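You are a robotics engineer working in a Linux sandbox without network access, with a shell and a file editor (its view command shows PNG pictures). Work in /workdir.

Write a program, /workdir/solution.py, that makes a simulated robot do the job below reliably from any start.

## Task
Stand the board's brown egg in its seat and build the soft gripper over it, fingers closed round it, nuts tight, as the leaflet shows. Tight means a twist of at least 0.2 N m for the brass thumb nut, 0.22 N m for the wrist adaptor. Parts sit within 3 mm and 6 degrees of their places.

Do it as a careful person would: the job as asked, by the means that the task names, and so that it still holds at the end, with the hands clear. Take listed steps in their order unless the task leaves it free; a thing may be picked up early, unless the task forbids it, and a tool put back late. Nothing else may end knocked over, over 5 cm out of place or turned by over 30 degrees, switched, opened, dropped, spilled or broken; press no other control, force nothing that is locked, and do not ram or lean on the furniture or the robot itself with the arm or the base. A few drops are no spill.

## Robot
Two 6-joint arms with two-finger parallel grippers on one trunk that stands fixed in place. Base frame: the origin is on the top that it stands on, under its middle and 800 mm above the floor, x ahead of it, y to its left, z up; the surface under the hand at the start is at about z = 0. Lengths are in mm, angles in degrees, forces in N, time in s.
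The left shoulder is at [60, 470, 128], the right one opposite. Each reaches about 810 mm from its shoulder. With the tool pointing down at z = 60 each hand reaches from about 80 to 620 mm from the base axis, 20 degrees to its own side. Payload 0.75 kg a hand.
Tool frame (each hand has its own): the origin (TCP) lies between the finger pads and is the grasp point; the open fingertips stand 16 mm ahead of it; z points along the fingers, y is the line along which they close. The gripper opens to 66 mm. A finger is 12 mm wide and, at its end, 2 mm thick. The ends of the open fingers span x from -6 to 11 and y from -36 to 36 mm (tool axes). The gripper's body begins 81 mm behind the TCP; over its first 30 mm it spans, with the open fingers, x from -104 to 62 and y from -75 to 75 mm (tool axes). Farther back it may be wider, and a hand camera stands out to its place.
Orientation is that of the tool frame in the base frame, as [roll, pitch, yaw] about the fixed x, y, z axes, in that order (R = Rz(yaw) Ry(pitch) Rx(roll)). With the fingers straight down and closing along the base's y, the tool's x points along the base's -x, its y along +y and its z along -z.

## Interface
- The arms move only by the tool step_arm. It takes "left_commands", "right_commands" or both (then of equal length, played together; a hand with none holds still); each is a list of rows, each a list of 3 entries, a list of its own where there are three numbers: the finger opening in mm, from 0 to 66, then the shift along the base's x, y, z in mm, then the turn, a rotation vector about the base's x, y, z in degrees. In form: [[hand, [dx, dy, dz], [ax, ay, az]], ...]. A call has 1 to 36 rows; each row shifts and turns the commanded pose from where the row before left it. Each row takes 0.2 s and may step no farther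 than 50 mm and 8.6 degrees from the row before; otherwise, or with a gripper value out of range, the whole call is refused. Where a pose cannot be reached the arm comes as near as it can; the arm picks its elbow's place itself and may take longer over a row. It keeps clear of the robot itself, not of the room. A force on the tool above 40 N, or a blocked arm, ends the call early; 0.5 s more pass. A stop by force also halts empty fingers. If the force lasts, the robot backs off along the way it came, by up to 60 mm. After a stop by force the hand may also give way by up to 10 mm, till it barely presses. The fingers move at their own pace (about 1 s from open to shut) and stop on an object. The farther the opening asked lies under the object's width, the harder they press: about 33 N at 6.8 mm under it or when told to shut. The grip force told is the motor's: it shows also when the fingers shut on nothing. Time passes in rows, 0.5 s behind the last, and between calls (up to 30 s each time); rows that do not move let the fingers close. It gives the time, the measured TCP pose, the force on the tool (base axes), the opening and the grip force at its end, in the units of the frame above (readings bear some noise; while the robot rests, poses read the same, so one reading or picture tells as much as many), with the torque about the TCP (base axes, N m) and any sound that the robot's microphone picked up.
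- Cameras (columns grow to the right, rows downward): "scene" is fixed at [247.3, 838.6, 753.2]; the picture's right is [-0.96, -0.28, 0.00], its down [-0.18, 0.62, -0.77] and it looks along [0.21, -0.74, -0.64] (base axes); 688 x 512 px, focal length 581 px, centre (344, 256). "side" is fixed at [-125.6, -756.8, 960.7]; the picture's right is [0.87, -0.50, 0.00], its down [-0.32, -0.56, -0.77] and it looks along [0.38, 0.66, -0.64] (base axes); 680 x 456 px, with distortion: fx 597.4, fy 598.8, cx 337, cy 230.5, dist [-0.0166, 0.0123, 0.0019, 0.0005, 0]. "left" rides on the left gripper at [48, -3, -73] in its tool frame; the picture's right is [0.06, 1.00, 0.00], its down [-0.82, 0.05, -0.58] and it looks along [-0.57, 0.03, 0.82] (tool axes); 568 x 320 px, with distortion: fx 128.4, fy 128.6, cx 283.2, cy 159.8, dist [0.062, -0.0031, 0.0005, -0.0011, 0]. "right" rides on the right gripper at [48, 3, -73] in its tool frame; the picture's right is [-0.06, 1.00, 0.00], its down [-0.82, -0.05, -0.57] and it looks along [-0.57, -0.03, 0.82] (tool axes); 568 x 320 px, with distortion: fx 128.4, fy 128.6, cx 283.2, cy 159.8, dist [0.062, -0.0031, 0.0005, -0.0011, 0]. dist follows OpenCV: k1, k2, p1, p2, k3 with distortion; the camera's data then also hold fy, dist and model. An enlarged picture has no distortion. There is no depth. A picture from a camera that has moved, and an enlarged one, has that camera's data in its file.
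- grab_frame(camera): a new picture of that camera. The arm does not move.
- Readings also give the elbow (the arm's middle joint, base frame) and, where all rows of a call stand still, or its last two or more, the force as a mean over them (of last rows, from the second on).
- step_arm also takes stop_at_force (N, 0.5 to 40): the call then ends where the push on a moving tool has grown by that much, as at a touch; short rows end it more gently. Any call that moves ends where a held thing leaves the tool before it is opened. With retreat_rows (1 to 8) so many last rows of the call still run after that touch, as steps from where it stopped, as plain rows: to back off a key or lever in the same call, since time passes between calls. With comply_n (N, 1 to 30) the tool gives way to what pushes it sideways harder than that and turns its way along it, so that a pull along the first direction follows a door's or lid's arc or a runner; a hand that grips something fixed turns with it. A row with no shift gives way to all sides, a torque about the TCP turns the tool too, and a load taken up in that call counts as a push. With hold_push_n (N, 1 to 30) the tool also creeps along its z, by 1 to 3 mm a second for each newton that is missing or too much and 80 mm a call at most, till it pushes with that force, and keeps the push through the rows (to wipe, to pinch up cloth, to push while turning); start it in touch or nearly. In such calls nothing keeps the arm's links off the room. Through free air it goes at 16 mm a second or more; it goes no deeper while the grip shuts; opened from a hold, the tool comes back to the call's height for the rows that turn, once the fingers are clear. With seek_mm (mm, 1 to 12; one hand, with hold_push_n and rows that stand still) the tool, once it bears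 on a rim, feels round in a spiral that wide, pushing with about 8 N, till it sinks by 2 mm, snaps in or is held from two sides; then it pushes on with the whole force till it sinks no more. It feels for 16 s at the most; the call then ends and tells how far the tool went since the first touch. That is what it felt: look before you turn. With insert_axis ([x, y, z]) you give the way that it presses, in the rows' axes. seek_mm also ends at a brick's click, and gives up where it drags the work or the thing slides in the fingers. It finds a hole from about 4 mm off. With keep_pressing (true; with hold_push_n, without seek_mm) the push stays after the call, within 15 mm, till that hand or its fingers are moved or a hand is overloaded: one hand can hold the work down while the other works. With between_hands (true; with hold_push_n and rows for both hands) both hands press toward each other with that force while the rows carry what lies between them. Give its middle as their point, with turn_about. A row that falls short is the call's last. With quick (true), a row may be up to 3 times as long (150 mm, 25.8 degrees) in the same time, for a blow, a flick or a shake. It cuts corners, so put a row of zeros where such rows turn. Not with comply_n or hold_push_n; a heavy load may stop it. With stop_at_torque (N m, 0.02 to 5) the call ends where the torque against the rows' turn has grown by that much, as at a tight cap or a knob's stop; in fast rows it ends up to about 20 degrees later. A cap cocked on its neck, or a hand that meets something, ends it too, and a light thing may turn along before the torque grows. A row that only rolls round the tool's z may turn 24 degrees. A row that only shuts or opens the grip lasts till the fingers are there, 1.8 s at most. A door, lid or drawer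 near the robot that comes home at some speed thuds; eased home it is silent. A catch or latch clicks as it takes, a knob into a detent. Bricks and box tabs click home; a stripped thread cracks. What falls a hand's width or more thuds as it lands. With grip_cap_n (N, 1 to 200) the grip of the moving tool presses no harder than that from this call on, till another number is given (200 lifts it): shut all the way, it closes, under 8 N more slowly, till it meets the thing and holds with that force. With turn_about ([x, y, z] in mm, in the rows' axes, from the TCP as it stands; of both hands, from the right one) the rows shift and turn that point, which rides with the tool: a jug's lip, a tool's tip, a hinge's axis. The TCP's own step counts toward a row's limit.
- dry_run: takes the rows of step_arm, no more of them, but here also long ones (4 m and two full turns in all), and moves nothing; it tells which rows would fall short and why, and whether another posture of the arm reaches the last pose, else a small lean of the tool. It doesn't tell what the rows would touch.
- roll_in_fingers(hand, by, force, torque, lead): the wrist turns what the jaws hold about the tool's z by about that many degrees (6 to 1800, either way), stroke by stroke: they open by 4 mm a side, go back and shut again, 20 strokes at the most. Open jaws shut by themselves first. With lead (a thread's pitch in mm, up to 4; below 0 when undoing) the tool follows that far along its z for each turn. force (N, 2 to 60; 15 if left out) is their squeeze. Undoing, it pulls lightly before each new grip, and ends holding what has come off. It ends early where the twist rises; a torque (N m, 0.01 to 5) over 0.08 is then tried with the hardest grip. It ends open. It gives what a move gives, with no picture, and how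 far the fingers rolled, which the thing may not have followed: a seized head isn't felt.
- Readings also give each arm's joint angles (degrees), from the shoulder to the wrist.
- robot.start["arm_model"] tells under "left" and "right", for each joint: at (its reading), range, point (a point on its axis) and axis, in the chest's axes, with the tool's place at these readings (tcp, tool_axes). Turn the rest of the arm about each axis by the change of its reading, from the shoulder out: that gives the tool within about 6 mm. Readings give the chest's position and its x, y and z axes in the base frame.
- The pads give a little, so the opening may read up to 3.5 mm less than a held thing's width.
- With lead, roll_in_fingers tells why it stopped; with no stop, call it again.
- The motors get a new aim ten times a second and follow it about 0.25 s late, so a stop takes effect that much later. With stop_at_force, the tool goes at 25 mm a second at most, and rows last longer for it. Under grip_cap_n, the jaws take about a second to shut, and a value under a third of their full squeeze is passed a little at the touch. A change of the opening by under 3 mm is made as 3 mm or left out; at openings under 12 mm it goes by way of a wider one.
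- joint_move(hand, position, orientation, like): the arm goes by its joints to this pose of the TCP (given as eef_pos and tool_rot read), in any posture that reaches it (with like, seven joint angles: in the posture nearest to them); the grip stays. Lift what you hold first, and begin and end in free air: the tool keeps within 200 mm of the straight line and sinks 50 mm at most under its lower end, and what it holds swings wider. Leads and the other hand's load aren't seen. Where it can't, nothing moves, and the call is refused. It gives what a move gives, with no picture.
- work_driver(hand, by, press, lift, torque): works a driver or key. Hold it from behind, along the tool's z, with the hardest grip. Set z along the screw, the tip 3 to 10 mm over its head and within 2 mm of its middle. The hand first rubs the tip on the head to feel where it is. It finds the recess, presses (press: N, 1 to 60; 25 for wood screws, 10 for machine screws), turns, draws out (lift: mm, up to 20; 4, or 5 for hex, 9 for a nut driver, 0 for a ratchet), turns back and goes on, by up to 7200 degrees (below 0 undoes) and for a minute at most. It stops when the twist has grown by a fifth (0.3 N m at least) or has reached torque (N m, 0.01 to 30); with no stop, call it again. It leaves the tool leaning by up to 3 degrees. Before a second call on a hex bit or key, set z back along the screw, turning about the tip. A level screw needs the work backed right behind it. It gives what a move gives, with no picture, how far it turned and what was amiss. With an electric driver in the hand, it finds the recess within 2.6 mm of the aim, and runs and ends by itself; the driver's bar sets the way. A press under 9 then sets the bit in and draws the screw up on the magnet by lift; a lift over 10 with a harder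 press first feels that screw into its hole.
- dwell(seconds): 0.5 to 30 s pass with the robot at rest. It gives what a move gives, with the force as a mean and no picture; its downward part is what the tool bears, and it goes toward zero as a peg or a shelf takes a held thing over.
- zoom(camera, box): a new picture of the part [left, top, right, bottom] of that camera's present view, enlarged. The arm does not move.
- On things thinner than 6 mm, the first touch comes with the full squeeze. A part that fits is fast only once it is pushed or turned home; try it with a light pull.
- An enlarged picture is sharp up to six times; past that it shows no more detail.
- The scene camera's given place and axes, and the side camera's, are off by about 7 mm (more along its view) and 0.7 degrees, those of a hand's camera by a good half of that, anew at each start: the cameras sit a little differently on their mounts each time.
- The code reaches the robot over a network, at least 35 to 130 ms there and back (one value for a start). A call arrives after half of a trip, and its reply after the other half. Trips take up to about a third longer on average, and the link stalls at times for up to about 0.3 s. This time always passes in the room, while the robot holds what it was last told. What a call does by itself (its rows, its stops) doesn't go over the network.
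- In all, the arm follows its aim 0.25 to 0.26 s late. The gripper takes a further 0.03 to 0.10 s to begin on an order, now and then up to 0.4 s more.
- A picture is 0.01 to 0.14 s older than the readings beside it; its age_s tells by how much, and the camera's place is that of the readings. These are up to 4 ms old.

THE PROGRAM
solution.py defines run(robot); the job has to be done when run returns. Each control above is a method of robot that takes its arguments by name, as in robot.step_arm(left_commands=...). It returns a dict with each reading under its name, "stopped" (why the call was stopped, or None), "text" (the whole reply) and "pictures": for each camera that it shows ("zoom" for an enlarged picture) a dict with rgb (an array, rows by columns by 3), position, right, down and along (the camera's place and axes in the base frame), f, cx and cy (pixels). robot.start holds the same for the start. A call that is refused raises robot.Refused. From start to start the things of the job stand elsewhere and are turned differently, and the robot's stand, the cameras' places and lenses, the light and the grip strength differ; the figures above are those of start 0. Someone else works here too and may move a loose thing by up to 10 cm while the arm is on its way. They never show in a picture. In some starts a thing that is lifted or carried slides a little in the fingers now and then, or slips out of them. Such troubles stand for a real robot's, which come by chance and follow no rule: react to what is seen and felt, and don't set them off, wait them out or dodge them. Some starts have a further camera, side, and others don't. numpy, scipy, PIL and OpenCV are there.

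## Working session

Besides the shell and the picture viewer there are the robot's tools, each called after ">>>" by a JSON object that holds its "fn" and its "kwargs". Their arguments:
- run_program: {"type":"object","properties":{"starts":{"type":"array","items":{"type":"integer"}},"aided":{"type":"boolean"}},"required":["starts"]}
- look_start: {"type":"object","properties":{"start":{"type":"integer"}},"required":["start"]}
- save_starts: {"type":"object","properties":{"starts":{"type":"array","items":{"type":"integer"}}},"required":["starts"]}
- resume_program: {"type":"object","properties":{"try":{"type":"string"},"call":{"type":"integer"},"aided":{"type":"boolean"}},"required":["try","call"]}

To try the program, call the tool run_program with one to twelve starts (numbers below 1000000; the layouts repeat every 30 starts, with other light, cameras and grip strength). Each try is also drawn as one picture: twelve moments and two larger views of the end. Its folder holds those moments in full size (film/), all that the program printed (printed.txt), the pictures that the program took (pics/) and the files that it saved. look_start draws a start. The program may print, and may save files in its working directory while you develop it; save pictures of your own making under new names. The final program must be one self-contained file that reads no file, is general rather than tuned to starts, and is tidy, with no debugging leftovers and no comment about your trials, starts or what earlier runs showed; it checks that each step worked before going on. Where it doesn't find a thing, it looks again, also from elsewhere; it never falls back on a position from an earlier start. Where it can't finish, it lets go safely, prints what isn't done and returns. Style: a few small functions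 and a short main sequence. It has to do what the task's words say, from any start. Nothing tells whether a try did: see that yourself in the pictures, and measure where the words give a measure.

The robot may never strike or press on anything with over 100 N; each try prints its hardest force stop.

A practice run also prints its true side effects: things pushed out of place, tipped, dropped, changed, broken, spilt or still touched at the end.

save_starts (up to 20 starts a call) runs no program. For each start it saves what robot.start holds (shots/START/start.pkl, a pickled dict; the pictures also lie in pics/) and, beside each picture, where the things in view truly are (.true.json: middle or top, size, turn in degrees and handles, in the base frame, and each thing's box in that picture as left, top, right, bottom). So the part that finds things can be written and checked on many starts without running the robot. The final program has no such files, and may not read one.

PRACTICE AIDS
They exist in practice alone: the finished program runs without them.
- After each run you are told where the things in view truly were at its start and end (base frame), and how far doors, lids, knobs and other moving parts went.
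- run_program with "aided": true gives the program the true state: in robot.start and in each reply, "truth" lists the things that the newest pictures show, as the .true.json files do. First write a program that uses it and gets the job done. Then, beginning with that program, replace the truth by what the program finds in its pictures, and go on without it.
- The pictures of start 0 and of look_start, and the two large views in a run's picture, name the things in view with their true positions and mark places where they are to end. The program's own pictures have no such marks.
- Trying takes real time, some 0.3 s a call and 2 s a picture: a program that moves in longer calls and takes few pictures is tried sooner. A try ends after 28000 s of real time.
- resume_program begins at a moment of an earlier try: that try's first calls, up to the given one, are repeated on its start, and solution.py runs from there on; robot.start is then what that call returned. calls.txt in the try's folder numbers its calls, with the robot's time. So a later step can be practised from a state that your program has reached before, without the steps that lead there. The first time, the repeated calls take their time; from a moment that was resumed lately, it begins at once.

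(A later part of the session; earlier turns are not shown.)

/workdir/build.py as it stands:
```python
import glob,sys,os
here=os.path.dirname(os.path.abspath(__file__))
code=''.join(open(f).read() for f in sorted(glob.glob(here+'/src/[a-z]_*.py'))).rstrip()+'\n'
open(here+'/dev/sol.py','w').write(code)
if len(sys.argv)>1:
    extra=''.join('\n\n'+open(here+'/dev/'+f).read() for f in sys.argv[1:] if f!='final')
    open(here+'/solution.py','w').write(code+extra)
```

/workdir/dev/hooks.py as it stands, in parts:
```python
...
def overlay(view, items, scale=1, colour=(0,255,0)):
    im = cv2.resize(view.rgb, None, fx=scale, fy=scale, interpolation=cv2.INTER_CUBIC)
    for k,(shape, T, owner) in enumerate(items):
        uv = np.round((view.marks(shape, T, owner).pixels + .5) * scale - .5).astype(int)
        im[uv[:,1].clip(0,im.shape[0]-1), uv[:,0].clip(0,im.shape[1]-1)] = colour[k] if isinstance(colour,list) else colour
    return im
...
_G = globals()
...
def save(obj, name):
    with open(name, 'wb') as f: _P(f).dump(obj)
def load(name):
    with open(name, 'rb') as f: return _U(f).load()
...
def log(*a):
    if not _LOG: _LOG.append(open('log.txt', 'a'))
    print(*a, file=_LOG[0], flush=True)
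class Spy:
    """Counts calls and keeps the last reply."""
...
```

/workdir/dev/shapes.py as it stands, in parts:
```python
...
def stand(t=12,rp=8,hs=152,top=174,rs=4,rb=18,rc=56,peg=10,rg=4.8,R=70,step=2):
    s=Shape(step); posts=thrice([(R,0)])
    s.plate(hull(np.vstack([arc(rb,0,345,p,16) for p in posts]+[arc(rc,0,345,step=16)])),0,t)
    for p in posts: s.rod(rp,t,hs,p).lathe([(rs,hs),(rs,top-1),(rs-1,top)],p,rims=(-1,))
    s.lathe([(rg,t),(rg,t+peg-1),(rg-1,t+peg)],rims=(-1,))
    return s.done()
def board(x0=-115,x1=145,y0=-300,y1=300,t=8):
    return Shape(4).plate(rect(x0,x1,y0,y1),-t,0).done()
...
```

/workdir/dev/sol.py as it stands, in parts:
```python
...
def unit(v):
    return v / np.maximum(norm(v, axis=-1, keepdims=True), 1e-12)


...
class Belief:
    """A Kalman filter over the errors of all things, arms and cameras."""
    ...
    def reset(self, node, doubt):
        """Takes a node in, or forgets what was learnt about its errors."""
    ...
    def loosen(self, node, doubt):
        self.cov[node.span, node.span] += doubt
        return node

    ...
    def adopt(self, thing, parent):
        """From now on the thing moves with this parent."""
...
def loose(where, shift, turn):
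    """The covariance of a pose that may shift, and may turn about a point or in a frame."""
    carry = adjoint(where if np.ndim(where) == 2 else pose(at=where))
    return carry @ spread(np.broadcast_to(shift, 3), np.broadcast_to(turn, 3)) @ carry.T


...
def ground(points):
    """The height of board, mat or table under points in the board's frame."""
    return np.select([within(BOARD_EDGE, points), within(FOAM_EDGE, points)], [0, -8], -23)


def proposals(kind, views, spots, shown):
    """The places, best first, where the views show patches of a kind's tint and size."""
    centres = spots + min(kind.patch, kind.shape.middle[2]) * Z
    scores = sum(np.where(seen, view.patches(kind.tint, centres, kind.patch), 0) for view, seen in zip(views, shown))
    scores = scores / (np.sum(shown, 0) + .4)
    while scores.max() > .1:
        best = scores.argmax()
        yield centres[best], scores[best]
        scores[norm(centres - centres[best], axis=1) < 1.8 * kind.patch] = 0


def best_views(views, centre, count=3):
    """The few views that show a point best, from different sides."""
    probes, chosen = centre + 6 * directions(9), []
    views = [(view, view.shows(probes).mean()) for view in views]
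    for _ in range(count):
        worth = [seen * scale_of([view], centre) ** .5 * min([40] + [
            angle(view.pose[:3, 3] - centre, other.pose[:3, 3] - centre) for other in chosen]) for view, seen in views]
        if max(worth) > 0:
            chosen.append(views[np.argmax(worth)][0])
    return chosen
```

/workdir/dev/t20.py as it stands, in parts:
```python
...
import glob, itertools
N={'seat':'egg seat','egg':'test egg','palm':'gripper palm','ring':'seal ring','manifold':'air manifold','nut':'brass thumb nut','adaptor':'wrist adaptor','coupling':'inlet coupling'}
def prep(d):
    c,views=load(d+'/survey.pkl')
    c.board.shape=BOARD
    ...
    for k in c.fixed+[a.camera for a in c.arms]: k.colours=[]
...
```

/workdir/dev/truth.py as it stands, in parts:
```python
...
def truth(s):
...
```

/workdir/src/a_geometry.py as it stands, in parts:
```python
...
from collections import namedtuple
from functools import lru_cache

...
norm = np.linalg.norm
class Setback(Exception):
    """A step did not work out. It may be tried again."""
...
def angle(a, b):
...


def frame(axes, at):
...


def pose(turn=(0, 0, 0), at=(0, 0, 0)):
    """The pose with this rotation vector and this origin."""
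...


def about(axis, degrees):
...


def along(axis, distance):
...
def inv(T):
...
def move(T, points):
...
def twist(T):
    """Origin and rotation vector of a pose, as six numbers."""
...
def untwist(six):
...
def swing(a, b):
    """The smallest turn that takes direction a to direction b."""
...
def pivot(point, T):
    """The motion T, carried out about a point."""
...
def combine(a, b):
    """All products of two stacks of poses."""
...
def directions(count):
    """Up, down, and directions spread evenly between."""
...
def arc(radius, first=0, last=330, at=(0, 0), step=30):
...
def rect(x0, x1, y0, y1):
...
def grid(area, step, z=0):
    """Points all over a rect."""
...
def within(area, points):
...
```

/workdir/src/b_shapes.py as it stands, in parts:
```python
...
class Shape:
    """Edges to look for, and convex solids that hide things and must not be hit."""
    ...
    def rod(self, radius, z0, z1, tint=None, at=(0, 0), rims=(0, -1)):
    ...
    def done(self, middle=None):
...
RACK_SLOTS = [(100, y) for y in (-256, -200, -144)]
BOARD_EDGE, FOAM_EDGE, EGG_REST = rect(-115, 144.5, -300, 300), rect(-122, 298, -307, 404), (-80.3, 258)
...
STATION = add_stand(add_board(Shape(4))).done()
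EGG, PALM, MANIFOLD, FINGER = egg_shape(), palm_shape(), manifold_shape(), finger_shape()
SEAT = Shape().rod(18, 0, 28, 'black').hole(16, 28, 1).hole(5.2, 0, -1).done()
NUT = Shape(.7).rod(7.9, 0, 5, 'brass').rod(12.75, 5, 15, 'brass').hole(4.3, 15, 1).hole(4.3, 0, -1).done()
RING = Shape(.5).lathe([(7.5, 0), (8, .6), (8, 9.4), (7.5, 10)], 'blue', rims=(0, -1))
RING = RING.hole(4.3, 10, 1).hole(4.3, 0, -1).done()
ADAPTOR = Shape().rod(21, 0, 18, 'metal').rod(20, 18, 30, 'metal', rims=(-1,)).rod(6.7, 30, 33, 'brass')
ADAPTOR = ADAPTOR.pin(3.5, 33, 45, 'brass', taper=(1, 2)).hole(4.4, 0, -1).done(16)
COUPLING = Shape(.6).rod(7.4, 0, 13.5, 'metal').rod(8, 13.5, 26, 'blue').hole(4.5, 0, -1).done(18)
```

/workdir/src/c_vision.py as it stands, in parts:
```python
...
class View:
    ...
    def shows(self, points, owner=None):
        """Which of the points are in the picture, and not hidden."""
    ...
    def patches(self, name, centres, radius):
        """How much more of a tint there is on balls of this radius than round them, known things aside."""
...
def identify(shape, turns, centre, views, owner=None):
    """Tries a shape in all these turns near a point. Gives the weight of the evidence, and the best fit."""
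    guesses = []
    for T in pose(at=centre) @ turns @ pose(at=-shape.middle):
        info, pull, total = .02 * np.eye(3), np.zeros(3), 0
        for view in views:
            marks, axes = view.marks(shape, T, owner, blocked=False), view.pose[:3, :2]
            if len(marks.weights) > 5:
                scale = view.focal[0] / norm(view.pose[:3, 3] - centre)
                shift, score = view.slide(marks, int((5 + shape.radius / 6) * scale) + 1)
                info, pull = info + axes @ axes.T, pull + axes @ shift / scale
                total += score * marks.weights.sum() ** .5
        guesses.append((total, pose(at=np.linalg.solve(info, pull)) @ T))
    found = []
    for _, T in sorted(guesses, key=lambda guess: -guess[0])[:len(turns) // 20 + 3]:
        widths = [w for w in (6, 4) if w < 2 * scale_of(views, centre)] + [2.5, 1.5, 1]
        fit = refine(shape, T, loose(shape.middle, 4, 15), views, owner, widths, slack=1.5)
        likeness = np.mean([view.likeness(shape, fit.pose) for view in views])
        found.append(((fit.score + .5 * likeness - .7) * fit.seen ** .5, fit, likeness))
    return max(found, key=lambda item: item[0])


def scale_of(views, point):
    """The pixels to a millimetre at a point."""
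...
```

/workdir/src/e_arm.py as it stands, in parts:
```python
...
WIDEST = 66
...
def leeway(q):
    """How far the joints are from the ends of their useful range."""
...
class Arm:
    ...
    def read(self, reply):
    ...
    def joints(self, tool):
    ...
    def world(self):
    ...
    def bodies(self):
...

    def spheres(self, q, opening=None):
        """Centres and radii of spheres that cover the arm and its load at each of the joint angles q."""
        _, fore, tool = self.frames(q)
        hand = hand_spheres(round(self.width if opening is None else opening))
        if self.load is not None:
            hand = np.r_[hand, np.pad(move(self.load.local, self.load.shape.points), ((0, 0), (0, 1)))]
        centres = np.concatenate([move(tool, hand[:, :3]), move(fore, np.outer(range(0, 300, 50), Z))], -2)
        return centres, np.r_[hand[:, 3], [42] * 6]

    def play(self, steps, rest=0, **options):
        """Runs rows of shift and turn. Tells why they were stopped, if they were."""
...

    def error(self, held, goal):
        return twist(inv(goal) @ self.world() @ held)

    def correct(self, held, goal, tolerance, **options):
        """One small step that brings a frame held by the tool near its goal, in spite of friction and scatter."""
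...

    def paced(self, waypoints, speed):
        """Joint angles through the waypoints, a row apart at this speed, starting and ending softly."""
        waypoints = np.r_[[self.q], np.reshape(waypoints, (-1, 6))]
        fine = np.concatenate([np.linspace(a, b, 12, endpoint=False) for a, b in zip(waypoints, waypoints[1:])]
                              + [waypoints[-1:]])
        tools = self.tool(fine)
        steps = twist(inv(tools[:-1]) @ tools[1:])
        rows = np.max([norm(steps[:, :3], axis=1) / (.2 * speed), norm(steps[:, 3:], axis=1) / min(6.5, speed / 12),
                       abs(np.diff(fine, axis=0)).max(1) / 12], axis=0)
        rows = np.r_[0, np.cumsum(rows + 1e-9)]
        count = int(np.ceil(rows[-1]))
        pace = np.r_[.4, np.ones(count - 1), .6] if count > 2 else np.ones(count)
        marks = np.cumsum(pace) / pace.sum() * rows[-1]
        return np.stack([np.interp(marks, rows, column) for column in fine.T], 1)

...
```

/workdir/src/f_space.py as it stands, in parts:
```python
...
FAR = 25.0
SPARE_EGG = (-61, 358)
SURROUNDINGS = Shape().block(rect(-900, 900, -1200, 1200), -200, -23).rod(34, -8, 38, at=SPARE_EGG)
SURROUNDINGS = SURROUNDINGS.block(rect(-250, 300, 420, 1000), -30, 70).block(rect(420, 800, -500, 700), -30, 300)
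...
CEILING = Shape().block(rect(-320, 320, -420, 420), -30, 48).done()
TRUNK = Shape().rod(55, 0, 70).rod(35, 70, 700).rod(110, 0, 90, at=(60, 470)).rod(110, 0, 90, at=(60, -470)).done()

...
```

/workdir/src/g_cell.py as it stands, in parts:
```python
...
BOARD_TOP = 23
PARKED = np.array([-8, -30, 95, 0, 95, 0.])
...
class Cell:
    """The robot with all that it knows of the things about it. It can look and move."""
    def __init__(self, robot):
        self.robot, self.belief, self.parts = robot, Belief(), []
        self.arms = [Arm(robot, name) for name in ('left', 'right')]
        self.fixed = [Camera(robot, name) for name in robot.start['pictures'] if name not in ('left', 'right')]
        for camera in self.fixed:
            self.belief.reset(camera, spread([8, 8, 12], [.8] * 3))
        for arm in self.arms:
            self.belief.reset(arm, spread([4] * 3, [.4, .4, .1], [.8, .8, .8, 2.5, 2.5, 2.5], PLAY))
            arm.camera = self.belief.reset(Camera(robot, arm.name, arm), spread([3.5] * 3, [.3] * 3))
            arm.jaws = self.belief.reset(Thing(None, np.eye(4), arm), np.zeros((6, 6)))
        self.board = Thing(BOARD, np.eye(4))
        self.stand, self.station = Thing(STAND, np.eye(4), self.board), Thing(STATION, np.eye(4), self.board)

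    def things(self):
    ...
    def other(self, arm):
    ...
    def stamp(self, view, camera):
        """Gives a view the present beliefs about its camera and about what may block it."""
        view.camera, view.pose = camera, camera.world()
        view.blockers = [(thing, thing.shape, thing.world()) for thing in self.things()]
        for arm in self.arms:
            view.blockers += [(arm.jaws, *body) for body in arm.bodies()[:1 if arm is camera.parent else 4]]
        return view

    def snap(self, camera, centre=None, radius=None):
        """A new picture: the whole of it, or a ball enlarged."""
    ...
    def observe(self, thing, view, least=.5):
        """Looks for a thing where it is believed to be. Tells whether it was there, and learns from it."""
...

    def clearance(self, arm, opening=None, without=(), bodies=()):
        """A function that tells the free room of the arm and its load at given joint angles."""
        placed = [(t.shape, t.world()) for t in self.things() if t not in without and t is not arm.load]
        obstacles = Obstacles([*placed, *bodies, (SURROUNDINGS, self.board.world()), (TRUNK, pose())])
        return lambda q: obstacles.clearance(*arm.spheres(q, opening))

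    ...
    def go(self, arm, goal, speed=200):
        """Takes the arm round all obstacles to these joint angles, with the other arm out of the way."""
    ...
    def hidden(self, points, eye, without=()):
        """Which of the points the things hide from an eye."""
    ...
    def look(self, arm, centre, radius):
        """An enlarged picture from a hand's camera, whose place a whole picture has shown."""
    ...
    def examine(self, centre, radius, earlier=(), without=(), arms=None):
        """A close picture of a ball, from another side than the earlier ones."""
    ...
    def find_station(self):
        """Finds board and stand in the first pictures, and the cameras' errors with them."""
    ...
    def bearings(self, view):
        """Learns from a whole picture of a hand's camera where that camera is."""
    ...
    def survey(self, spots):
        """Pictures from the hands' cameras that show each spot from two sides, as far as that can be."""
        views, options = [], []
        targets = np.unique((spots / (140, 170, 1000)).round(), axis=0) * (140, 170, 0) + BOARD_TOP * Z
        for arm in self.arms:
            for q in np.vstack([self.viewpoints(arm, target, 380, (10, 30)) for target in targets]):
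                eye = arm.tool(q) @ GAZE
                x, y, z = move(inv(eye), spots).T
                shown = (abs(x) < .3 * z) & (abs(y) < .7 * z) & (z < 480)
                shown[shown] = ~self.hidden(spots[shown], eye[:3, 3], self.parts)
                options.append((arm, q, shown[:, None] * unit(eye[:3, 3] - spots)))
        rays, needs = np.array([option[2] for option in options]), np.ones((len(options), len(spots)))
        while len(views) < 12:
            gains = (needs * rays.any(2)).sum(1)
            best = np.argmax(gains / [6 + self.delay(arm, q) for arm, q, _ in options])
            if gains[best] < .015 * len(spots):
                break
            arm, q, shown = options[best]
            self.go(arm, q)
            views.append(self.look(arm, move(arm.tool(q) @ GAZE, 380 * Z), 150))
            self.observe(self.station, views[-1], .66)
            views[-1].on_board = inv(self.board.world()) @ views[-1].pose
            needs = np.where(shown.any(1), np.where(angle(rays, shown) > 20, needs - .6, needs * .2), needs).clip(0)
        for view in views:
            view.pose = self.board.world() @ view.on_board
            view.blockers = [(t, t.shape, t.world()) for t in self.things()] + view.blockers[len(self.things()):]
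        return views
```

```bash
cd /workdir; export OMP_NUM_THREADS=1; python3 - <<'E'
p='src/c_vision.py'; s=open(p).read()
s=s.replace("widths = [w for w in (6, 4) if w < 2 * scale_of(views, centre)] + [2.5, 1.5, 1]","widths = [w for w in (8, 6, 4) if w < (1.2 + shape.radius / 12) * scale_of(views, centre)] + [2.5, 1.5, 1]")
s=s.replace("[:len(turns) // 20 + 3]","[:6]")
open(p,'w').write(s)
p='src/f_space.py'; s=open(p).read()
s=s.replace(".rod(34, -8, 38, at=SPARE_EGG)","").replace("SPARE_EGG = (-61, 358)\n","")
s=s.replace("TRUNK = Shape().rod(55, 0, 70).rod(35, 70, 700).rod(110, 0, 90, at=(60, 470)).rod(110, 0, 90, at=(60, -470)).done()",
"TRUNK = Shape(9).rod(60, 0, 70, 'black').rod(35, 70, 700, 'black')\nTRUNK = TRUNK.rod(110, 0, 90, 'black', (60, 470)).rod(110, 0, 90, 'black', (60, -470)).done()")
open(p,'w').write(s)
p='src/g_cell.py'; s=open(p).read()
s=s.replace('''        view.blockers = [(thing, thing.shape, thing.world()) for thing in self.things()]
        for arm in self.arms:
            view.blockers += [(arm.jaws, *body) for body in arm.bodies()[:1 if arm is camera.parent else 4]]
        return view
''','''        view.robot = [(arm.jaws, *body) for arm in self.arms for body in arm.bodies()[:1 if arm is camera.parent else 4]]
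        view.on_board = inv(self.board.world()) @ view.pose
        return self.refresh(view)

    def refresh(self, view):
        """Brings an older view up to date with the things known now."""
        view.pose = self.board.world() @ view.on_board
        view.blockers = [(t, t.shape, t.world()) for t in self.things()] + view.robot + [(self, TRUNK, pose())]
        return view
''')
s=s.replace('''            views[-1].on_board = inv(self.board.world()) @ views[-1].pose
''','')
s=s.replace('''        for view in views:
            view.pose = self.board.world() @ view.on_board
            view.blockers = [(t, t.shape, t.world()) for t in self.things()] + view.blockers[len(self.things()):]
        return views
''','''        return views
''')
s=s.replace("self.robot, self.belief, self.parts = robot, Belief(), []","self.robot, self.belief, self.parts, self.refuted = robot, Belief(), [], []")
open(p,'w').write(s)
p='src/e_arm.py'; s=open(p).read()
s=s.replace('''    def error(self, held, goal):''','''    def set_jaws(self, opening, squeeze=None):
        self.opening = float(np.clip(opening, 0, WIDEST))
        self.play(np.zeros((0, 6)), rest=1, **({} if squeeze is None else {'grip_cap_n': squeeze}))

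    def error(self, held, goal):''')
s=s.replace('''    def paced(self''','''    def settle(self, held, goal, tolerance, tries=10):
        """Brings a held frame within the tolerance of its goal. Tells whether it got there."""
        for _ in range(tries):
            if abs(self.error(held, goal) / tolerance).max() < 1:
                return True
            if self.correct(held, goal, tolerance):
                raise Setback(f'the {self.name} hand met something')
        return False

    def glide(self, held, start, goal, stride=12):
        """Leads a held frame along a straight way, mending its course at every stride."""
        way = twist(inv(start) @ goal)
        count = int(max(norm(way[:3]) / stride, norm(way[3:]) / 5)) + 1
        for k in range(count):
            if self.correct(held, start @ untwist(way * (k + 1) / count), np.array([1, 1, 1, 1.5, 1.5, 1.5])):
                raise Setback(f'the {self.name} hand met something')

    def paced(self''')
open(p,'w').write(s)
E
cat > src/h_parts.py <<'E'
# ------------------------------------------------------------------------------------------- loose parts

PINCH = np.array([4.1, 0, 15.25])
ANY_WAY = swing(Z, directions(48))
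FACE_UP = combine(swing(Z, np.r_[[Z], np.c_[arc(.4, 0, 288, step=72), np.ones(5)]]), about(Z, np.arange(0, 120, 12)))
ROUND, THREEFOLD, ALL_ROUND = about(Z, np.arange(0, 360, 15)), about(Z, [0, 120, 240]), np.arange(-180, 180, 10)


def pinches(points, leans, depth=4, spins=(0,)):
    """Tool poses that close along y on these points, leaning from straight above, each with a cost."""
    tools, costs = [], []
    for rank, point in enumerate(points):
        for lean in leans:
            past = depth * max(abs(np.sin(np.radians(lean))), .25)
            tools.append(about(Z, spins) @ pose((0, 180 - lean, 0), point) @ pose(at=past * Z - PINCH))
            costs += [.6 * rank] * len(spins)
    return np.vstack(tools), np.array(costs)


class Kind:
    """What parts of one kind look like, and how they can be held."""

    def __init__(self, name, shape, count, tint, patch, width, squeeze, grips, symmetry=ROUND):
        self.name, self.shape, self.count, self.tint, self.patch = name, shape, count, tint, patch
        self.width, self.squeeze, (self.grips, self.costs), self.symmetry = width, squeeze, grips, symmetry
        self.round = len(symmetry) > 3

    def doubt(self, shift, turn):
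        return loose(self.shape.middle, shift, np.broadcast_to(turn, 3) * (1, 1, not self.round))


KINDS = {kind.name: kind for kind in [
    Kind('palm', PALM, 1, 'white', 32, 18, 200, pinches([19 * Z], range(-45, 46, 15), spins=range(0, 120, 15)),
         THREEFOLD),
    Kind('manifold', MANIFOLD, 1, 'white', 22, 22, 200,
         pinches([(32, 0, 6), (32, 0, 8)], range(-40, 41, 10)), THREEFOLD),
    Kind('egg', EGG, 2, 'shell', 24, 43, 12, pinches([26 * Z], ALL_ROUND, 5)),
    Kind('seat', SEAT, 1, 'black', 19, 36, 25, pinches(np.outer((17, 21), Z), ALL_ROUND)),
    Kind('adaptor', ADAPTOR, 1, 'metal', 21, 42, 200, pinches(np.outer((13, 22), Z), ALL_ROUND)),
    Kind('coupling', COUPLING, 1, 'blue', 9, 16, 200, pinches(np.outer((19, 21), Z), ALL_ROUND, 3.5)),
    Kind('nut', NUT, 3, 'brass', 12, 25.5, 200, pinches(np.outer((10, 11.5, 8.5), Z), ALL_ROUND, 3.5)),
    Kind('ring', RING, 3, 'blue', 8, 16, 12, pinches(np.outer((5, 6.5, 7.5), Z), ALL_ROUND, 3),
         np.r_[ROUND, ROUND @ pivot(5 * Z, about(X, 180))]),
    Kind('finger', FINGER, 3, 'white', 12, 27, 200, pinches([7 * Z], range(-60, 61, 10), spins=(0, 180)),
         pose()[None])]}


class Part(Thing):
    def __init__(self, cell, kind, T):
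        super().__init__(kind.shape, inv(cell.board.world()) @ T, cell.board)
        self.kind, self.placed = kind, False
        cell.parts.append(cell.belief.reset(self, kind.doubt(3, 5)))

    def centre(self):
        return move(self.world(), self.shape.middle)


def ground(points):
    """The height of board, mat or table under points in the board's frame."""
    return np.select([within(BOARD_EDGE, points), within(FOAM_EDGE, points)], [0, -8], -23)


def spots_near(cell, centre, reach, step):
    """Points on the ground round a point, as far as things may lie."""
    spots = grid(rect(-320, 320, -420, 420), step)
    spots[:, 2] = ground(spots)
    spots = move(cell.board.world(), spots)
    return spots[norm((spots - centre)[:, :2], axis=1) < reach]


def proposals(kind, views, spots):
    """The places, best first, where the views show patches of a kind's tint and size."""
    centres = spots + min(kind.patch, kind.shape.middle[2]) * Z
    shown = [view.shows(spots + 14 * Z) for view in views]
    scores = sum(seen * view.patches(kind.tint, centres, kind.patch) for view, seen in zip(views, shown))
    scores = scores / (np.sum(shown, 0) + .4)
    while scores.max() > .1:
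        best = centres[scores.argmax()]
        yield best
        scores[norm(centres - best, axis=1) < 1.8 * kind.patch] = 0


def best_views(views, centre, count=3):
    """The few views that show a point best, from different sides."""
    probes, chosen = centre + 6 * directions(9), []
    views = [(view, view.shows(probes).mean()) for view in views]
    for _ in range(count):
        worth = [seen * scale_of([view], centre) ** .5 * min([40] + [
            angle(view.pose[:3, 3] - centre, other.pose[:3, 3] - centre) for other in chosen]) for view, seen in views]
        if max(worth) > .1:
            chosen.append(views[np.argmax(worth)][0])
    return chosen


def candidates(cell, kind, views, spots, count):
    """Fits of a kind in the likeliest places, best first."""
    views, found = [cell.refresh(view) for view in views], []
    for centre in islice(proposals(kind, views, spots), count):
        chosen = best_views(views, centre)
        if chosen:
            found.append(identify(kind.shape, ANY_WAY if kind.round else FACE_UP, centre, chosen))
    return sorted(found, key=lambda item: -item[0])


def search(cell, views, spots):
    """Adds the parts that are still unaccounted for, as far as these views show them."""
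    for kind in KINDS.values():
        missing = kind.count - sum(part.kind is kind for part in cell.parts)
        taken = [(place, 12) for refuted, place in cell.refuted if refuted is kind]
        for evidence, fit, _ in candidates(cell, kind, views, spots, (missing + 3 + len(taken)) * (missing > 0)):
            centre = move(fit.pose, kind.shape.middle)
            others = taken + [(part.centre(), .6 * (kind.patch + part.kind.patch)) for part in cell.parts]
            if missing and evidence > .8 and all(norm(centre - place) > gap for place, gap in others):
                Part(cell, kind, fit.pose)
                missing -= 1


def confirm(cell, part):
    """Looks at a loose part closely from two sides. If it isn't there, it is struck off."""
    kind, centre, views = part.kind, part.centre(), []
    for _ in range(2):
        views.append(cell.examine(centre, kind.shape.radius + 18, views, [part]))
    cell.parts.remove(part)
    spots = spots_near(cell, centre, 15 + kind.patch, 2)
    found = [(item, rival) for rival in KINDS.values() if rival is kind or rival.tint == kind.tint == 'blue'
             for item in candidates(cell, rival, views, spots, 2)]
    (_, fit, likeness), rival = max(found, key=lambda pair: pair[0][0], default=((0, None, 0), None))
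    if rival is not kind or fit.score < .55 or likeness < .3:
        cell.refuted.append((kind, centre))
        raise Setback(f'the {kind.name} is not where it was seen')
    part.local = inv(cell.board.world()) @ fit.pose
    cell.parts.append(cell.belief.reset(part, kind.doubt(2.5, 2.5)))
    cell.observe(part, views[-1])


E
sed -i 's/^from functools import lru_cache/from functools import lru_cache\nfrom itertools import islice/' src/a_geometry.py
cat > src/i_handling.py <<'E'
# ---------------------------------------------------------------------------------------------- handling

Hold = namedtuple('Hold', 'cost arm grip')
FINE = np.array([.4, .4, 1.2, 1.5, 1.5, 2])
BACK = np.array([0, 8, 20, 35, 50, 75, 100, 130])


def standoffs(cell, arm, tools, opening, least, without=(), bodies=()):
    """For tool poses that are reached along the tool's z: from how far back, and at what cost."""
    q = arm.joints(combine(tools, along(Z, -BACK))).reshape(-1, len(BACK), 6)
    spare, room = leeway(q), np.zeros(q.shape[:2])
    clearance, alive = cell.clearance(arm, opening, without, bodies), np.ones(len(q), bool)
    backs, costs = np.zeros(len(q)), np.full(len(q), np.inf)
    for k, back in enumerate(BACK):
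        alive &= spare[:, k] > 1
        room[alive, k] = clearance(q[alive, k])
        alive &= room[:, k] > .3 + .03 * back
        ends = alive & (room[:, k] > 15) & (back >= least)
        tight = (2 + .1 * BACK[:k + 1]) / (room[ends, :k + 1] + .5)
        backs[ends], costs[ends] = back, tight.max(1) + 8 / (spare[ends, :k + 1].min(1) + 2) + back / 100
        alive &= ~ends
    return backs, costs


def gape(kind):
    return min(kind.width + 11, WIDEST)


def reach_costs(cell, arm, part, T):
    """The cost of each grip on the part if it lay at T, for each of its like turns."""
    kind = part.kind
    tools = combine(T @ kind.symmetry, kind.grips)
    costs, upright = np.full(len(tools), np.inf), tools[:, 2, 2] < .3
    costs[upright] = standoffs(cell, arm, tools[upright], gape(kind), 50, [part], [(kind.shape, T)])[1]
    return costs.reshape(len(kind.symmetry), -1)


def place_costs(cell, arm, part, way):
    """The same for a part that is led along a way of poses, and let go at the last."""
    kind = part.kind
    costs = reach_costs(cell, arm, part, way[-1])
    for T in way[:-1]:
        tools = combine(T @ kind.symmetry, kind.grips).reshape(costs.shape + (4, 4))[np.isfinite(costs)]
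        costs[np.isfinite(costs)] += .5 * standoffs(cell, arm, tools, kind.width, 0, [part])[1]
    return costs


def plan(cell, part, way):
    """The best hold that takes a part to the end of this way."""
    holds = []
    for arm in cell.arms:
        here, there = reach_costs(cell, arm, part, part.world()), place_costs(cell, arm, part, way)
        total = here.min(0) + there.min(0) + part.kind.costs + (1 + part.kind.grips[:, 2, 2]) * 2
        k = total.argmin()
        holds.append(Hold(total[k], arm, part.kind.symmetry[here[:, k].argmin()] @ part.kind.grips[k]))
    return min(holds, key=lambda hold: hold.cost)


def pick(cell, part, arm, grip):
    """Takes a part with this pose of the tool in the part's frame, and draws it back."""
    kind = part.kind
    back = standoffs(cell, arm, (part.world() @ grip)[None], gape(kind), 50)[0][0]
    arm.opening = gape(kind)
    cell.go(arm, arm.joints(part.world() @ grip @ along(Z, -back)))
    held, stops = inv(grip), [back] + [stop for stop in (40, 20) if stop < back - 15] + [0]
    for stop, after in zip(stops, stops[1:]):
        view = cell.look(arm, part.centre(), kind.shape.radius + 14)
        if not cell.observe(part, view):
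            raise Setback(f'the {kind.name} is not where it was')
        start, end = [part.world() @ grip @ along(Z, -d) @ held for d in (stop, after)]
        arm.glide(held, start, end)
    arm.settle(held, part.world(), np.array([1, 1, 1, 2, 2, 2]), 5)
    arm.set_jaws(0, kind.squeeze)
    return back


E
python3 build.py; cd dev; cat > t22.py <<'E'
from t20 import *
import time as _time
for d in sorted(glob.glob('../runs/02[12]_start*'))[int(sys.argv[1])::2]:
    s=int(d.split('start')[1]); c,views=prep(d); o,th=truth(s); t0=_time.time(); c.refuted=[]
    for v in views: v.robot=[b for b in v.blockers if b[0] in (c.arms[0].jaws,c.arms[1].jaws)]
    for p in RACK_SLOTS: Part(c,KINDS['finger'],c.board.world()@pose(at=(*p,122)))
    search(c,views,spots_near(c,c.board.world()[:3,3],600,4)); t1=_time.time()-t0
    line=''; B=c.stand.world()
    W={'seat':[34,12],'egg':[45,28],'palm':[182,152],'nut':[180,165],'ring':[200,176],'manifold':[215,186],'adaptor':[220,200],'coupling':[248,229]}
    for p in c.parts[3:]:
        k=p.kind; tt=[t for t in th if t['name']==N[k.name] or k.name==t['name']=='egg']
        P=move(p.world(),k.shape.points); m=(P.min(0)+P.max(0))/2
        dd=min([norm(m-move(c.board.world(),np.array(t['centre'])-o-23*Z)) for t in tt]+[99])
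        way=[B@pose((0,0,60*(k.name=='manifold')),(70*(k.name=='nut'),0,z)) for z in W[k.name]]
        h=plan(c,p,way)
        line+=' | %s %d t%d %s%.1f/%d'%(k.name[:3],dd,angle(p.world()[:3,2],Z),h.arm.name[0],h.cost,angle(h.grip[:3,2],-Z))
    print(s,line,'%.1fs %.1fs'%(t1,_time.time()-t0))
E
python3 t22.py 0 > o0.txt & python3 t22.py 1 > o1.txt; wait; cat o0.txt o1.txt
```

```text
11  | pal 22 t0 l2.9/15 | man 2 t0 linf/39 | egg 3 t94 l6.1/80 | egg 99 t114 l6.1/80 | sea 0 t89 l5.0/70 | ada 4 t89 r3.7/59 | cou 0 t90 l5.3/99 | nut 1 t179 linf/180 | nut 1 t4 l2.9/30 | nut 0 t4 l3.5/39 | rin 0 t175 l4.1/150 | rin 0 t175 r3.8/150 | rin 1 t89 linf/180 27.0s 29.5s
29  | pal 24 t0 l2.8/15 | man 5 t23 l3.0/19 | egg 3 t4 linf/180 | egg 99 t92 linf/180 | sea 3 t2 linf/180 | ada 3 t16 r3.1/40 | cou 0 t88 l4.4/60 | nut 3 t3 l3.1/20 | nut 1 t2 l2.6/20 | nut 0 t89 l4.0/70 | rin 0 t178 r3.8/150 | rin 0 t179 r3.6/150 | rin 0 t1 l2.7/9 25.8s 28.6s
16  | pal 3 t0 l2.8/15 | man 2 t0 l3.1/9 | egg 3 t144 linf/180 | egg 99 t92 linf/180 | sea 1 t1 l5.8/70 | ada 0 t0 r3.0/29 | cou 1 t87 l3.9/70 | nut 1 t6 l2.8/19 | nut 0 t9 l4.5/50 | nut 1 t8 l2.7/20 | rin 1 t59 linf/180 | rin 0 t178 r3.7/150 | rin 0 t88 r3.9/59 28.4s 31.2s
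2  | pal 24 t0 l3.1/45 | man 1 t0 r2.9/19 | egg 3 t78 l6.3/80 | egg 97 t123 l7.2/80 | sea 1 t3 linf/180 | ada 1 t0 r2.8/29 | cou 0 t87 l3.5/50 | nut 1 t2 r3.5/29 | nut 0 t2 r2.9/29 | nut 0 t0 r2.9/29 | rin 0 t177 r3.3/160 | rin 1 t42 linf/180 | rin 1 t155 r3.1/149 28.2s 30.8s
27  | pal 11 t0 l2.8/15 | man 1 t0 l3.9/20 | egg 99 t92 linf/180 | egg 4 t122 linf/180 | sea 1 t2 l5.4/70 | ada 16 t90 r4.5/89 | cou 0 t84 l4.1/80 | nut 0 t1 r3.2/39 | nut 2 t5 l2.7/20 | nut 1 t175 linf/180 | rin 0 t177 r3.7/150 | rin 0 t1 l5.6/0 | rin 0 t92 r5.9/110 28.7s 31.3s
6  | pal 2 t0 l2.9/15 | man 16 t24 l3.1/20 | egg 99 t118 l6.1/80 | egg 5 t24 l6.4/80 | sea 1 t4 r5.6/70 | ada 1 t0 r3.1/40 | cou 1 t108 l4.8/80 | nut 1 t5 l2.9/19 | nut 0 t1 l2.7/29 | nut 0 t2 r3.5/50 | rin 0 t83 linf/180 | rin 0 t176 r4.2/150 | rin 0 t179 linf/180 25.8s 28.2s
13  | pal 13 t0 l2.7/15 | man 3 t0 l4.6/40 | egg 1 t106 linf/180 | egg 99 t115 l6.1/80 | sea 1 t3 l5.6/70 | ada 2 t90 l3.6/59 | cou 3 t85 linf/180 | nut 1 t2 l2.6/20 | nut 2 t3 l2.5/9 | nut 0 t4 l2.6/19 | rin 0 t176 l2.6/170 | rin 0 t1 l2.8/9 | rin 19 t62 linf/180 24.1s 26.7s
4  | pal 0 t0 l3.0/29 | man 99 t42 linf/39 | egg 2 t2 linf/180 | egg 99 t84 l6.2/80 | sea 0 t2 r5.6/70 | ada 1 t1 r2.9/29 | cou 0 t115 linf/180 | nut 0 t2 l2.9/29 | nut 3 t1 l3.2/29 | nut 2 t42 l3.0/29 | rin 0 t128 linf/180 | rin 0 t176 r3.5/160 | rin 60 t129 linf/180 23.4s 25.9s
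19  | pal 23 t0 l3.2/45 | man 16 t0 r3.0/19 | egg 4 t121 linf/180 | egg 99 t146 linf/180 | sea 0 t1 linf/180 | ada 16 t82 r4.4/89 | cou 0 t89 l3.6/49 | nut 1 t1 r2.9/29 | nut 0 t1 l3.3/40 | nut 0 t0 r2.9/29 | rin 0 t3 r5.4/9 | rin 0 t2 r3.1/19 | rin 1 t177 r2.7/160 27.4s 30.2s
24  | pal 3 t0 l2.9/15 | man 0 t0 linf/39 | egg 3 t39 l6.2/80 | egg 99 t89 l6.1/80 | sea 1 t2 l5.4/70 | ada 1 t1 r3.1/40 | cou 0 t87 l4.5/70 | nut 2 t5 l2.9/30 | nut 0 t178 linf/180 | nut 2 t2 r3.7/40 | rin 0 t2 r3.5/29 | rin 0 t178 r4.0/149 | rin 5 t90 linf/180 25.6s 28.4s
3  | pal 17 t0 l2.9/29 | man 3 t0 r3.7/29 | egg 1 t52 l6.0/80 | egg 99 t97 l5.9/80 | sea 1 t2 l5.6/70 | ada 1 t0 r3.4/29 | cou 1 t88 l3.4/40 | nut 4 t1 l3.5/19 | nut 2 t10 l3.0/29 | nut 3 t5 l3.0/29 | rin 0 t177 linf/180 | rin 4 t95 r6.8/80 | rin 0 t3 r4.5/40 27.0s 29.6s
9  | pal 15 t0 l3.0/29 | man 16 t0 r3.8/29 | egg 0 t2 l6.8/80 | egg 99 t64 linf/180 | sea 1 t1 linf/180 | ada 1 t0 r2.9/29 | cou 0 t87 l3.3/40 | nut 2 t3 l3.3/29 | nut 0 t0 r3.1/29 | nut 0 t178 linf/180 | rin 0 t175 r3.4/160 | rin 4 t32 r4.5/19 | rin 5 t172 r3.5/160 28.6s 31.2s
```

```bash
cd /workdir; export OMP_NUM_THREADS=1; cat > src/i_handling.py <<'E'
# ---------------------------------------------------------------------------------------------- handling

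FINE = np.array([.4, .4, 1.2, 1.5, 1.5, 2])
BACKS = np.array([0, 8, 20, 35, 50, 75, 100, 130])


def backed(tools, distance):
    """Tool poses drawn back between the fingers' own line and straight up."""
    y, z = tools[..., :3, 1], tools[..., :3, 2]
    return frame(np.eye(3), np.multiply.outer(distance, unit(Z - y * y[..., 2:] - z))) @ tools


def standoffs(arm, tools, clearance, least):
    """From how far back the tool poses are best approached, and at what cost."""
    backs, costs, tight = np.zeros(len(tools)), np.full(len(tools), np.inf), np.zeros(len(tools))
    left = np.arange(len(tools))
    for back in BACKS:
        q = arm.joints(backed(tools[left], back))
        left, q = left[leeway(q) > 1], q[leeway(q) > 1]
        room = clearance(q)
        tight[left] = np.maximum(tight[left], (2 + .1 * back) / (abs(room) + .5) + 8 / (leeway(q) + 2))
        free = (room > 15) & (back >= least)
        backs[left[free]], costs[left[free]] = back, tight[left[free]] + back / 100
        left = left[~free & (room > .3 + .03 * back)]
    return backs, costs


def reach(cell, arm, part, T, grips):
    """Standoffs and costs of these grips on the part if it lay at T, for each of its like turns."""
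    tools = combine(T @ part.kind.symmetry, grips)
    found, usable = np.full((2, len(tools)), np.inf), tools[:, 2, 2] < .3
    clearance = cell.clearance(arm, part.kind.gape, [part], [(part.shape, T)], laden=False)
    found[:, usable] = standoffs(arm, tools[usable], clearance, 50)
    return found.reshape(2, -1, len(grips))


def way_costs(cell, arm, part, way, grips):
    """The same costs for a part that is led along a way of poses and let go at the last."""
    costs = reach(cell, arm, part, way[-1], grips)[1]
    for T in way[:-1]:
        tools = combine(T @ part.kind.symmetry, grips)[np.isfinite(costs).ravel()]
        clearance = cell.clearance(arm, part.kind.width, [part], laden=False)
        costs[np.isfinite(costs)] += .5 * standoffs(arm, tools, clearance, 0)[1]
    return costs


def resting_places(cell, part):
    """Poses in which a part could be put down on free stretches of the board."""
    spots = move(cell.board.world(), grid(rect(-95, 130, -270, 280), 15, 9))
    others = np.vstack([move(t.world(), t.shape.points) for t in cell.things() if t is not part])
    room = norm(spots[:, None, :2] - others[others[:, 2] > BOARD_TOP + 3, :2], axis=2).min(1) - part.shape.radius
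    room[cell.hidden(spots, spots.mean(0) + 9000 * Z, [part])] = -1
    turns = about(Z, np.arange(0, 120, 20))
    if part.kind.round:
        turns = np.r_[pose()[None], about(Z, np.arange(0, 360, 45)) @ about(Y, 90)]
    turns = turns @ pose(at=-part.shape.middle)
    turns = along(Z, BOARD_TOP - move(turns, part.shape.points)[..., 2].min(1)) @ turns
    worth, places = np.minimum(room, 60) - .03 * norm(spots - part.centre(), axis=1) - 99 * (room < 8), []
    for _ in range(5):
        best = spots[worth.argmax()]
        places += list(pose(at=best * (1, 1, 0)) @ turns) * int(worth.max() > -30)
        worth[norm(spots - best, axis=1) < 110] = -99
    return places


def plan(cell, part, way):
    """The arm and grip to take a part with, and where to put it down first if one grip won't do."""
    grips, ways = part.kind.grips, [[part.world()], way]
    fees = part.kind.costs + 2 * (1 + grips[:, 2, 2]) + 3
    for detour in (False, True):
        ways += [[T] for T in resting_places(cell, part)] if detour else []
        costs = np.array([[way_costs(cell, arm, part, way, grips) for arm in cell.arms] for way in ways])
        ends = costs.min(2)
        hops = (ends[:, None] + ends + fees).reshape(len(ways), len(ways), -1)
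        total, after = dijkstra(hops.min(2), indices=1, return_predecessors=True)
        if total[0] < (np.inf if detour else 16):
            side, k = divmod(hops[0, after[0]].argmin(), len(grips))
            grip = part.kind.symmetry[costs[0, side, :, k].argmin()] @ grips[k]
            return cell.arms[side], grip, None if after[0] == 1 else ways[after[0]][0]
    raise Setback(f'no hand gets at the {part.kind.name}')


def pick(cell, part, arm, grip):
    """Takes a part with this pose of the tool in the part's frame."""
    kind, held = part.kind, inv(grip)
    back = reach(cell, arm, part, part.world(), grip[None])[0, 0, 0]
    arm.opening = kind.gape
    cell.go(arm, arm.joints(backed(part.world() @ grip, back)))
    stops = [back] + [stop for stop in (45, 18) if stop < back - 15] + [0]
    for stop, after in zip(stops, stops[1:]):
        if not cell.observe(part, cell.look(arm, part.centre(), part.shape.radius + 14)):
            raise Setback(f'the {kind.name} is not where it was')
        arm.glide(held, *backed(part.world() @ grip, [stop, after]) @ held)
    arm.settle(held, part.world(), np.array([1, 1, 1, 2, 2, 2]), 5)
    arm.set_jaws(0, kind.squeeze)
    if not -6 < arm.width - kind.width < 2:
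        raise Setback(f'the fingers missed the {kind.name}')
    cell.belief.adopt(part, arm)
    part.local[1, 3] -= move(part.local, (grip @ np.r_[PINCH, 1])[:3])[1]
    arm.load = cell.belief.reset(part, shaken(part, 1))
    return back


def shaken(part, scale):
    """The doubt about a held part that may have slid or turned between the fingers."""
    doubt = loose(inv(part.local) @ pose(at=PINCH), scale * np.array([1.2, .4, 1.2]), scale * np.array([2, 4, 2]))
    keep = np.diag([1, 1, 1, 1, 1, not part.kind.round])
    return keep @ doubt @ keep


def withdraw(arm, distance):
    arm.glide(pose(), arm.world(), backed(arm.world(), distance), 20)


def check_load(cell, arm, view=None):
    """Sees how the held part lies in the fingers."""
    part = arm.load
    view = view or cell.snap(arm.camera, part.centre(), part.shape.radius + 10)
    for scale in (.2, 2, 5):
        cell.belief.loosen(part, shaken(part, scale))
        if cell.observe(part, view):
            return
    raise Setback(f'the {part.kind.name} has slipped')


def bring(cell, arm, base, way):
    """Carries the held part to the start of a way of poses in the frame of a thing. Gives the way as taken."""
    part, grip = arm.load, inv(arm.load.local)
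    costs = way_costs(cell, arm, part, base.world() @ way, grip[None])
    if np.isinf(costs.min()):
        raise Setback(f'the {part.kind.name} lies wrongly in the fingers')
    way = way @ part.kind.symmetry[costs.argmin()]
    tool = base.world() @ way[0] @ grip
    back = standoffs(arm, tool[None], cell.clearance(arm), 20)[0][0] or 75
    cell.go(arm, arm.joints(backed(tool, back)))
    for stop, after in ((back, 15), (15, 0)):
        cell.bearings(cell.snap(arm.camera))
        watch(cell, arm, base, way[-1])
        arm.glide(part.local, *backed(base.world() @ way[0] @ inv(part.local), [stop, after]) @ part.local)
    return way


def watch(cell, arm, base, goal):
    """Looks at the held part and at the place that it is to go to."""
    part = arm.load
    ends = np.array([part.centre(), move(base.world() @ goal, part.shape.middle)])
    view = cell.snap(arm.camera, ends.mean(0), norm(ends[0] - ends[1]) / 2 + part.shape.radius + 8)
    check_load(cell, arm, view)
    return cell.observe(base, view)


def release(cell, arm, parent):
    """Lets the held part go, and draws the hand back."""
    part, arm.load = arm.load, None
    arm.set_jaws(part.kind.gape)
    cell.belief.adopt(part, parent)
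    cell.belief.loosen(part, part.kind.doubt(1.5, 3))
    withdraw(arm, standoffs(arm, arm.world()[None], cell.clearance(arm, without=[part]), 50)[0][0] or 60)


def lower(arm, goal, force=4):
    """Lowers the held part to a pose, or till it bears on something."""
    held = arm.load.local
    arm.glide(held, arm.world() @ held, pose(at=2 * Z) @ goal, 6)
    arm.settle(held, goal, np.array([1, 1, .7, 2, 2, 2]), 3)


def fetch(cell, part, base, way):
    """Brings a loose part to the start of its way, with as many changes of grip as that needs."""
    for _ in range(4):
        confirm(cell, part)
        arm, grip, rest = plan(cell, part, base.world() @ way)
        withdraw(arm, pick(cell, part, arm, grip))
        check_load(cell, arm)
        if rest is None:
            return arm, bring(cell, arm, base, way)
        rest = inv(cell.board.world()) @ along(Z, [15, 0]) @ rest
        lower(arm, cell.board.world() @ bring(cell, arm, cell.board, rest)[-1])
        release(cell, arm, cell.board)
    raise Setback(f'the {part.kind.name} does not come into a useful grip')


E
python3 - <<'E'
p='src/h_parts.py'; s=open(p).read()
s=s.replace("        self.round = len(symmetry) > 3\n","        self.round, self.gape = len(symmetry) > 3, min(width + 11, WIDEST)\n")
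open(p,'w').write(s)
p='src/g_cell.py'; s=open(p).read()
s=s.replace("def clearance(self, arm, opening=None, without=(), bodies=()):","def clearance(self, arm, opening=None, without=(), bodies=(), laden=True):").replace("obstacles.clearance(*arm.spheres(q, opening))","obstacles.clearance(*arm.spheres(q, opening, laden))")
open(p,'w').write(s)
p='src/e_arm.py'; s=open(p).read()
s=s.replace("def spheres(self, q, opening=None):","def spheres(self, q, opening=None, laden=True):").replace("        if self.load is not None:\n            hand = np.r_","        if laden and self.load is not None:\n            hand = np.r_")
open(p,'w').write(s)
E
cat > src/j_job.py <<'E'
# ----------------------------------------------------------------------------------------------- the job

def look_round(cell, centre, reach):
    """Surveys the ground round a point, and adds the parts found there."""
    search(cell, cell.survey(spots_near(cell, centre, reach, 30) + 8 * Z), spots_near(cell, centre, reach, 4))


def begin(robot):
    cell = Cell(robot)
    cell.find_station()
    for slot in RACK_SLOTS:
        Part(cell, KINDS['finger'], cell.board.world() @ pose(at=(*slot, 122)))
    for arm in cell.arms:
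        cell.go(arm, PARKED)
    look_round(cell, cell.board.world()[:3, 3], 400)
    return cell


E
cat >> dev/hooks.py <<'E'
_shots = []
def shot(view, things, tag=''):
    im = overlay(view, [(t.shape, t.world(), t) for t in things])
    n = _G['_ROBOT'].n
    os.makedirs('o', exist_ok=True); cv2.imwrite('o/%04d_%s.jpg' % (n, tag), im[..., ::-1])
_observe = Cell.observe
def _spied_observe(s, thing, view, least=.5):
    before = thing.world(); d = np.sqrt(np.diag(s.belief.doubt(thing, view.camera)).clip(0))
    r = _observe(s, thing, view, least)
    if _G.get('_ROBOT') is not None and thing.shape is not STATION and thing not in [a.jaws for a in s.arms]:
        name = thing.kind.name if hasattr(thing, 'kind') else 'stand' if thing is s.stand else 'board'
        f = _G['_FIT']
        if _G.get('VERBOSE') or not r: log('   see', s.robot.n, view.camera.name, name, r, 'score %.2f seen %d' % (f.score, f.seen), 'step', f.step, 'doubt', d)
        shot(view, [thing], name + ('' if r else '_NO'))
    return r
Cell.observe = _spied_observe
_track = track
def track(*a, **k):
    _G['_FIT'] = _track(*a, **k); return _G['_FIT']
def _wrap(name, show=None):
    f = _G[name]
    def g(*a, **k):
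        r = _G['_ROBOT']; n, t = r.n, _time.process_time()
        part = [x.kind.name for x in a if isinstance(x, Part)]
        try: out = f(*a, **k)
        except Setback as e:
            log(name, *part, 'calls %d-%d' % (n, r.n), 'SETBACK', e); raise
        log(name, *part, 'calls %d-%d t %.0f cpu %.1f' % (n, r.n, r.time, _time.process_time() - t), show(out, *a) if show else '')
        return out
    _G[name] = g
def _where(c, p): return '%s tilt %.0f' % (move(inv(c.board.world()), p.centre()), angle(p.world()[:3, 2], Z))
def spy_on():
    _wrap('confirm', lambda o, c, p: _where(c, p))
    _wrap('plan', lambda o, c, p, w: '%s theta %.0f tilt %.0f rest %s' % (o[0].name, angle(o[1][:3, 2], -Z), angle((p.world() @ o[1])[:3, 2], -Z), None if o[2] is None else twist(inv(c.board.world()) @ o[2])))
    _wrap('pick', lambda o, c, p, a, g: 'back %d width %.1f off %s' % (o, a.width, twist(p.local @ g)))
    _wrap('bring'); _wrap('release')
    _wrap('look_round', lambda o, c, *a: [(p.kind.name, _where(c, p)) for p in c.parts[3:]])
def checkpoint(c, extra=None):
    save((c, extra), 'ck_%d.pkl' % c.robot.n); log('CHECKPOINT', c.robot.n)
def start(robot):
    """A fresh cell, or the one named in dev/resume.txt."""
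    path = open('/workdir/dev/resume.txt').read().split()
    robot = _G['_ROBOT'] = Spy(robot); spy_on()
    if 'pictures' in robot.start and robot.start.get('time', 1) == 0:
        c = begin(robot); checkpoint(c); return c, None
    robot.n = int(path[1]); c, extra = load('/workdir/runs/%s/ck_%s.pkl' % tuple(path))
    for p in c.parts: p.shape = p.kind.shape
    return c, extra
def state(arm, goal=None, tag=''):
    e = twist(inv(goal) @ arm.world() @ arm.load.local) if goal is not None else twist(arm.world())
    log('   ', tag, arm.robot.n, 'err', e, 'F', arm.force, 'T', arm.torque.round(2).tolist(), 'w %.1f' % arm.width, arm.robot.last.get('stopped'))
def first(c, name): return [p for p in c.parts if p.kind.name == name and not p.placed]
E
touch dev/resume.txt
cat > dev/r_exp.py <<'E'
VERBOSE = True
def run(robot):
    c, _ = start(robot)
    seat = first(c, 'seat')[0]
    arm, way = fetch(c, seat, c.stand, along(Z, [27, 12]))
    checkpoint(c, (arm, way))
    for k in range(3):
        watch(c, arm, c.stand, way[-1])
        arm.settle(seat.local, c.stand.world() @ way[0], FINE); state(arm, c.stand.world() @ way[0], 'settled')
    checkpoint(c, (arm, way))
    for z in np.arange(24, 8, -2.):
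        arm.correct(seat.local, c.stand.world() @ along(Z, z - 12) @ way[1], FINE); state(arm, c.stand.world() @ way[1], z)
    watch(c, arm, c.stand, way[-1])
    release(c, arm, c.stand)
    c.observe(seat, c.look(arm, seat.centre(), 40)); log(twist(seat.local))
    checkpoint(c)
E
python3 build.py hooks.py r_exp.py; cd dev; cat > t23.py <<'E'
from t20 import *
import time as _time
d=sys.argv[1]
s=int(d.split('start')[1]); c,views=prep(d); c.refuted=[]
for v in views: v.robot=[b for b in v.blockers if b[0] in (c.arms[0].jaws,c.arms[1].jaws)]
for p in RACK_SLOTS: Part(c,KINDS['finger'],c.board.world()@pose(at=(*p,122)))
search(c,views,spots_near(c,c.board.world()[:3,3],600,4))
for k in c.fixed+[a.camera for a in c.arms]: k.first.blockers=[]
save(c,d+'/cell.pkl')
W={'seat':[27,12],'egg':[45,28],'palm':[182,152],'nut':[180,165],'ring':[200,176],'manifold':[215,186],'adaptor':[220,200],'coupling':[248,229]}
for p in c.parts[3:]:
    k=p.kind; t0=_time.time()
    way=[c.stand.world()@pose((0,0,60*(k.name=='manifold')),(70*(k.name=='nut'),0,z)) for z in W[k.name]]
    try: a,g,r=plan(c,p,way); print(k.name,'tilt %d'%angle(p.world()[:3,2],Z),a.name,'theta %d'%angle(g[:3,2],-Z),None if r is None else twist(inv(c.board.world())@r),'%.1fs'%(_time.time()-t0))
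    except Setback as e: print(e)
E
python3 t23.py ../runs/022_start16
```

```text
palm tilt 0 left theta 15 None 0.1s
manifold tilt 0 left theta 9 None 0.1s
egg tilt 144 left theta 70 [ 85.1  61.5  21.5 -69.5  69.2  69.5] 2.4s
egg tilt 92 left theta 80 None 0.1s
seat tilt 1 left theta 70 None 0.2s
adaptor tilt 0 right theta 29 None 0.2s
coupling tilt 87 left theta 59 None 0.2s
nut tilt 6 left theta 19 None 0.2s
nut tilt 9 left theta 49 None 0.2s
nut tilt 8 left theta 20 None 0.2s
no hand gets at the ring
ring tilt 178 right theta 149 None 0.4s
ring tilt 88 right theta 59 None 0.4s
```

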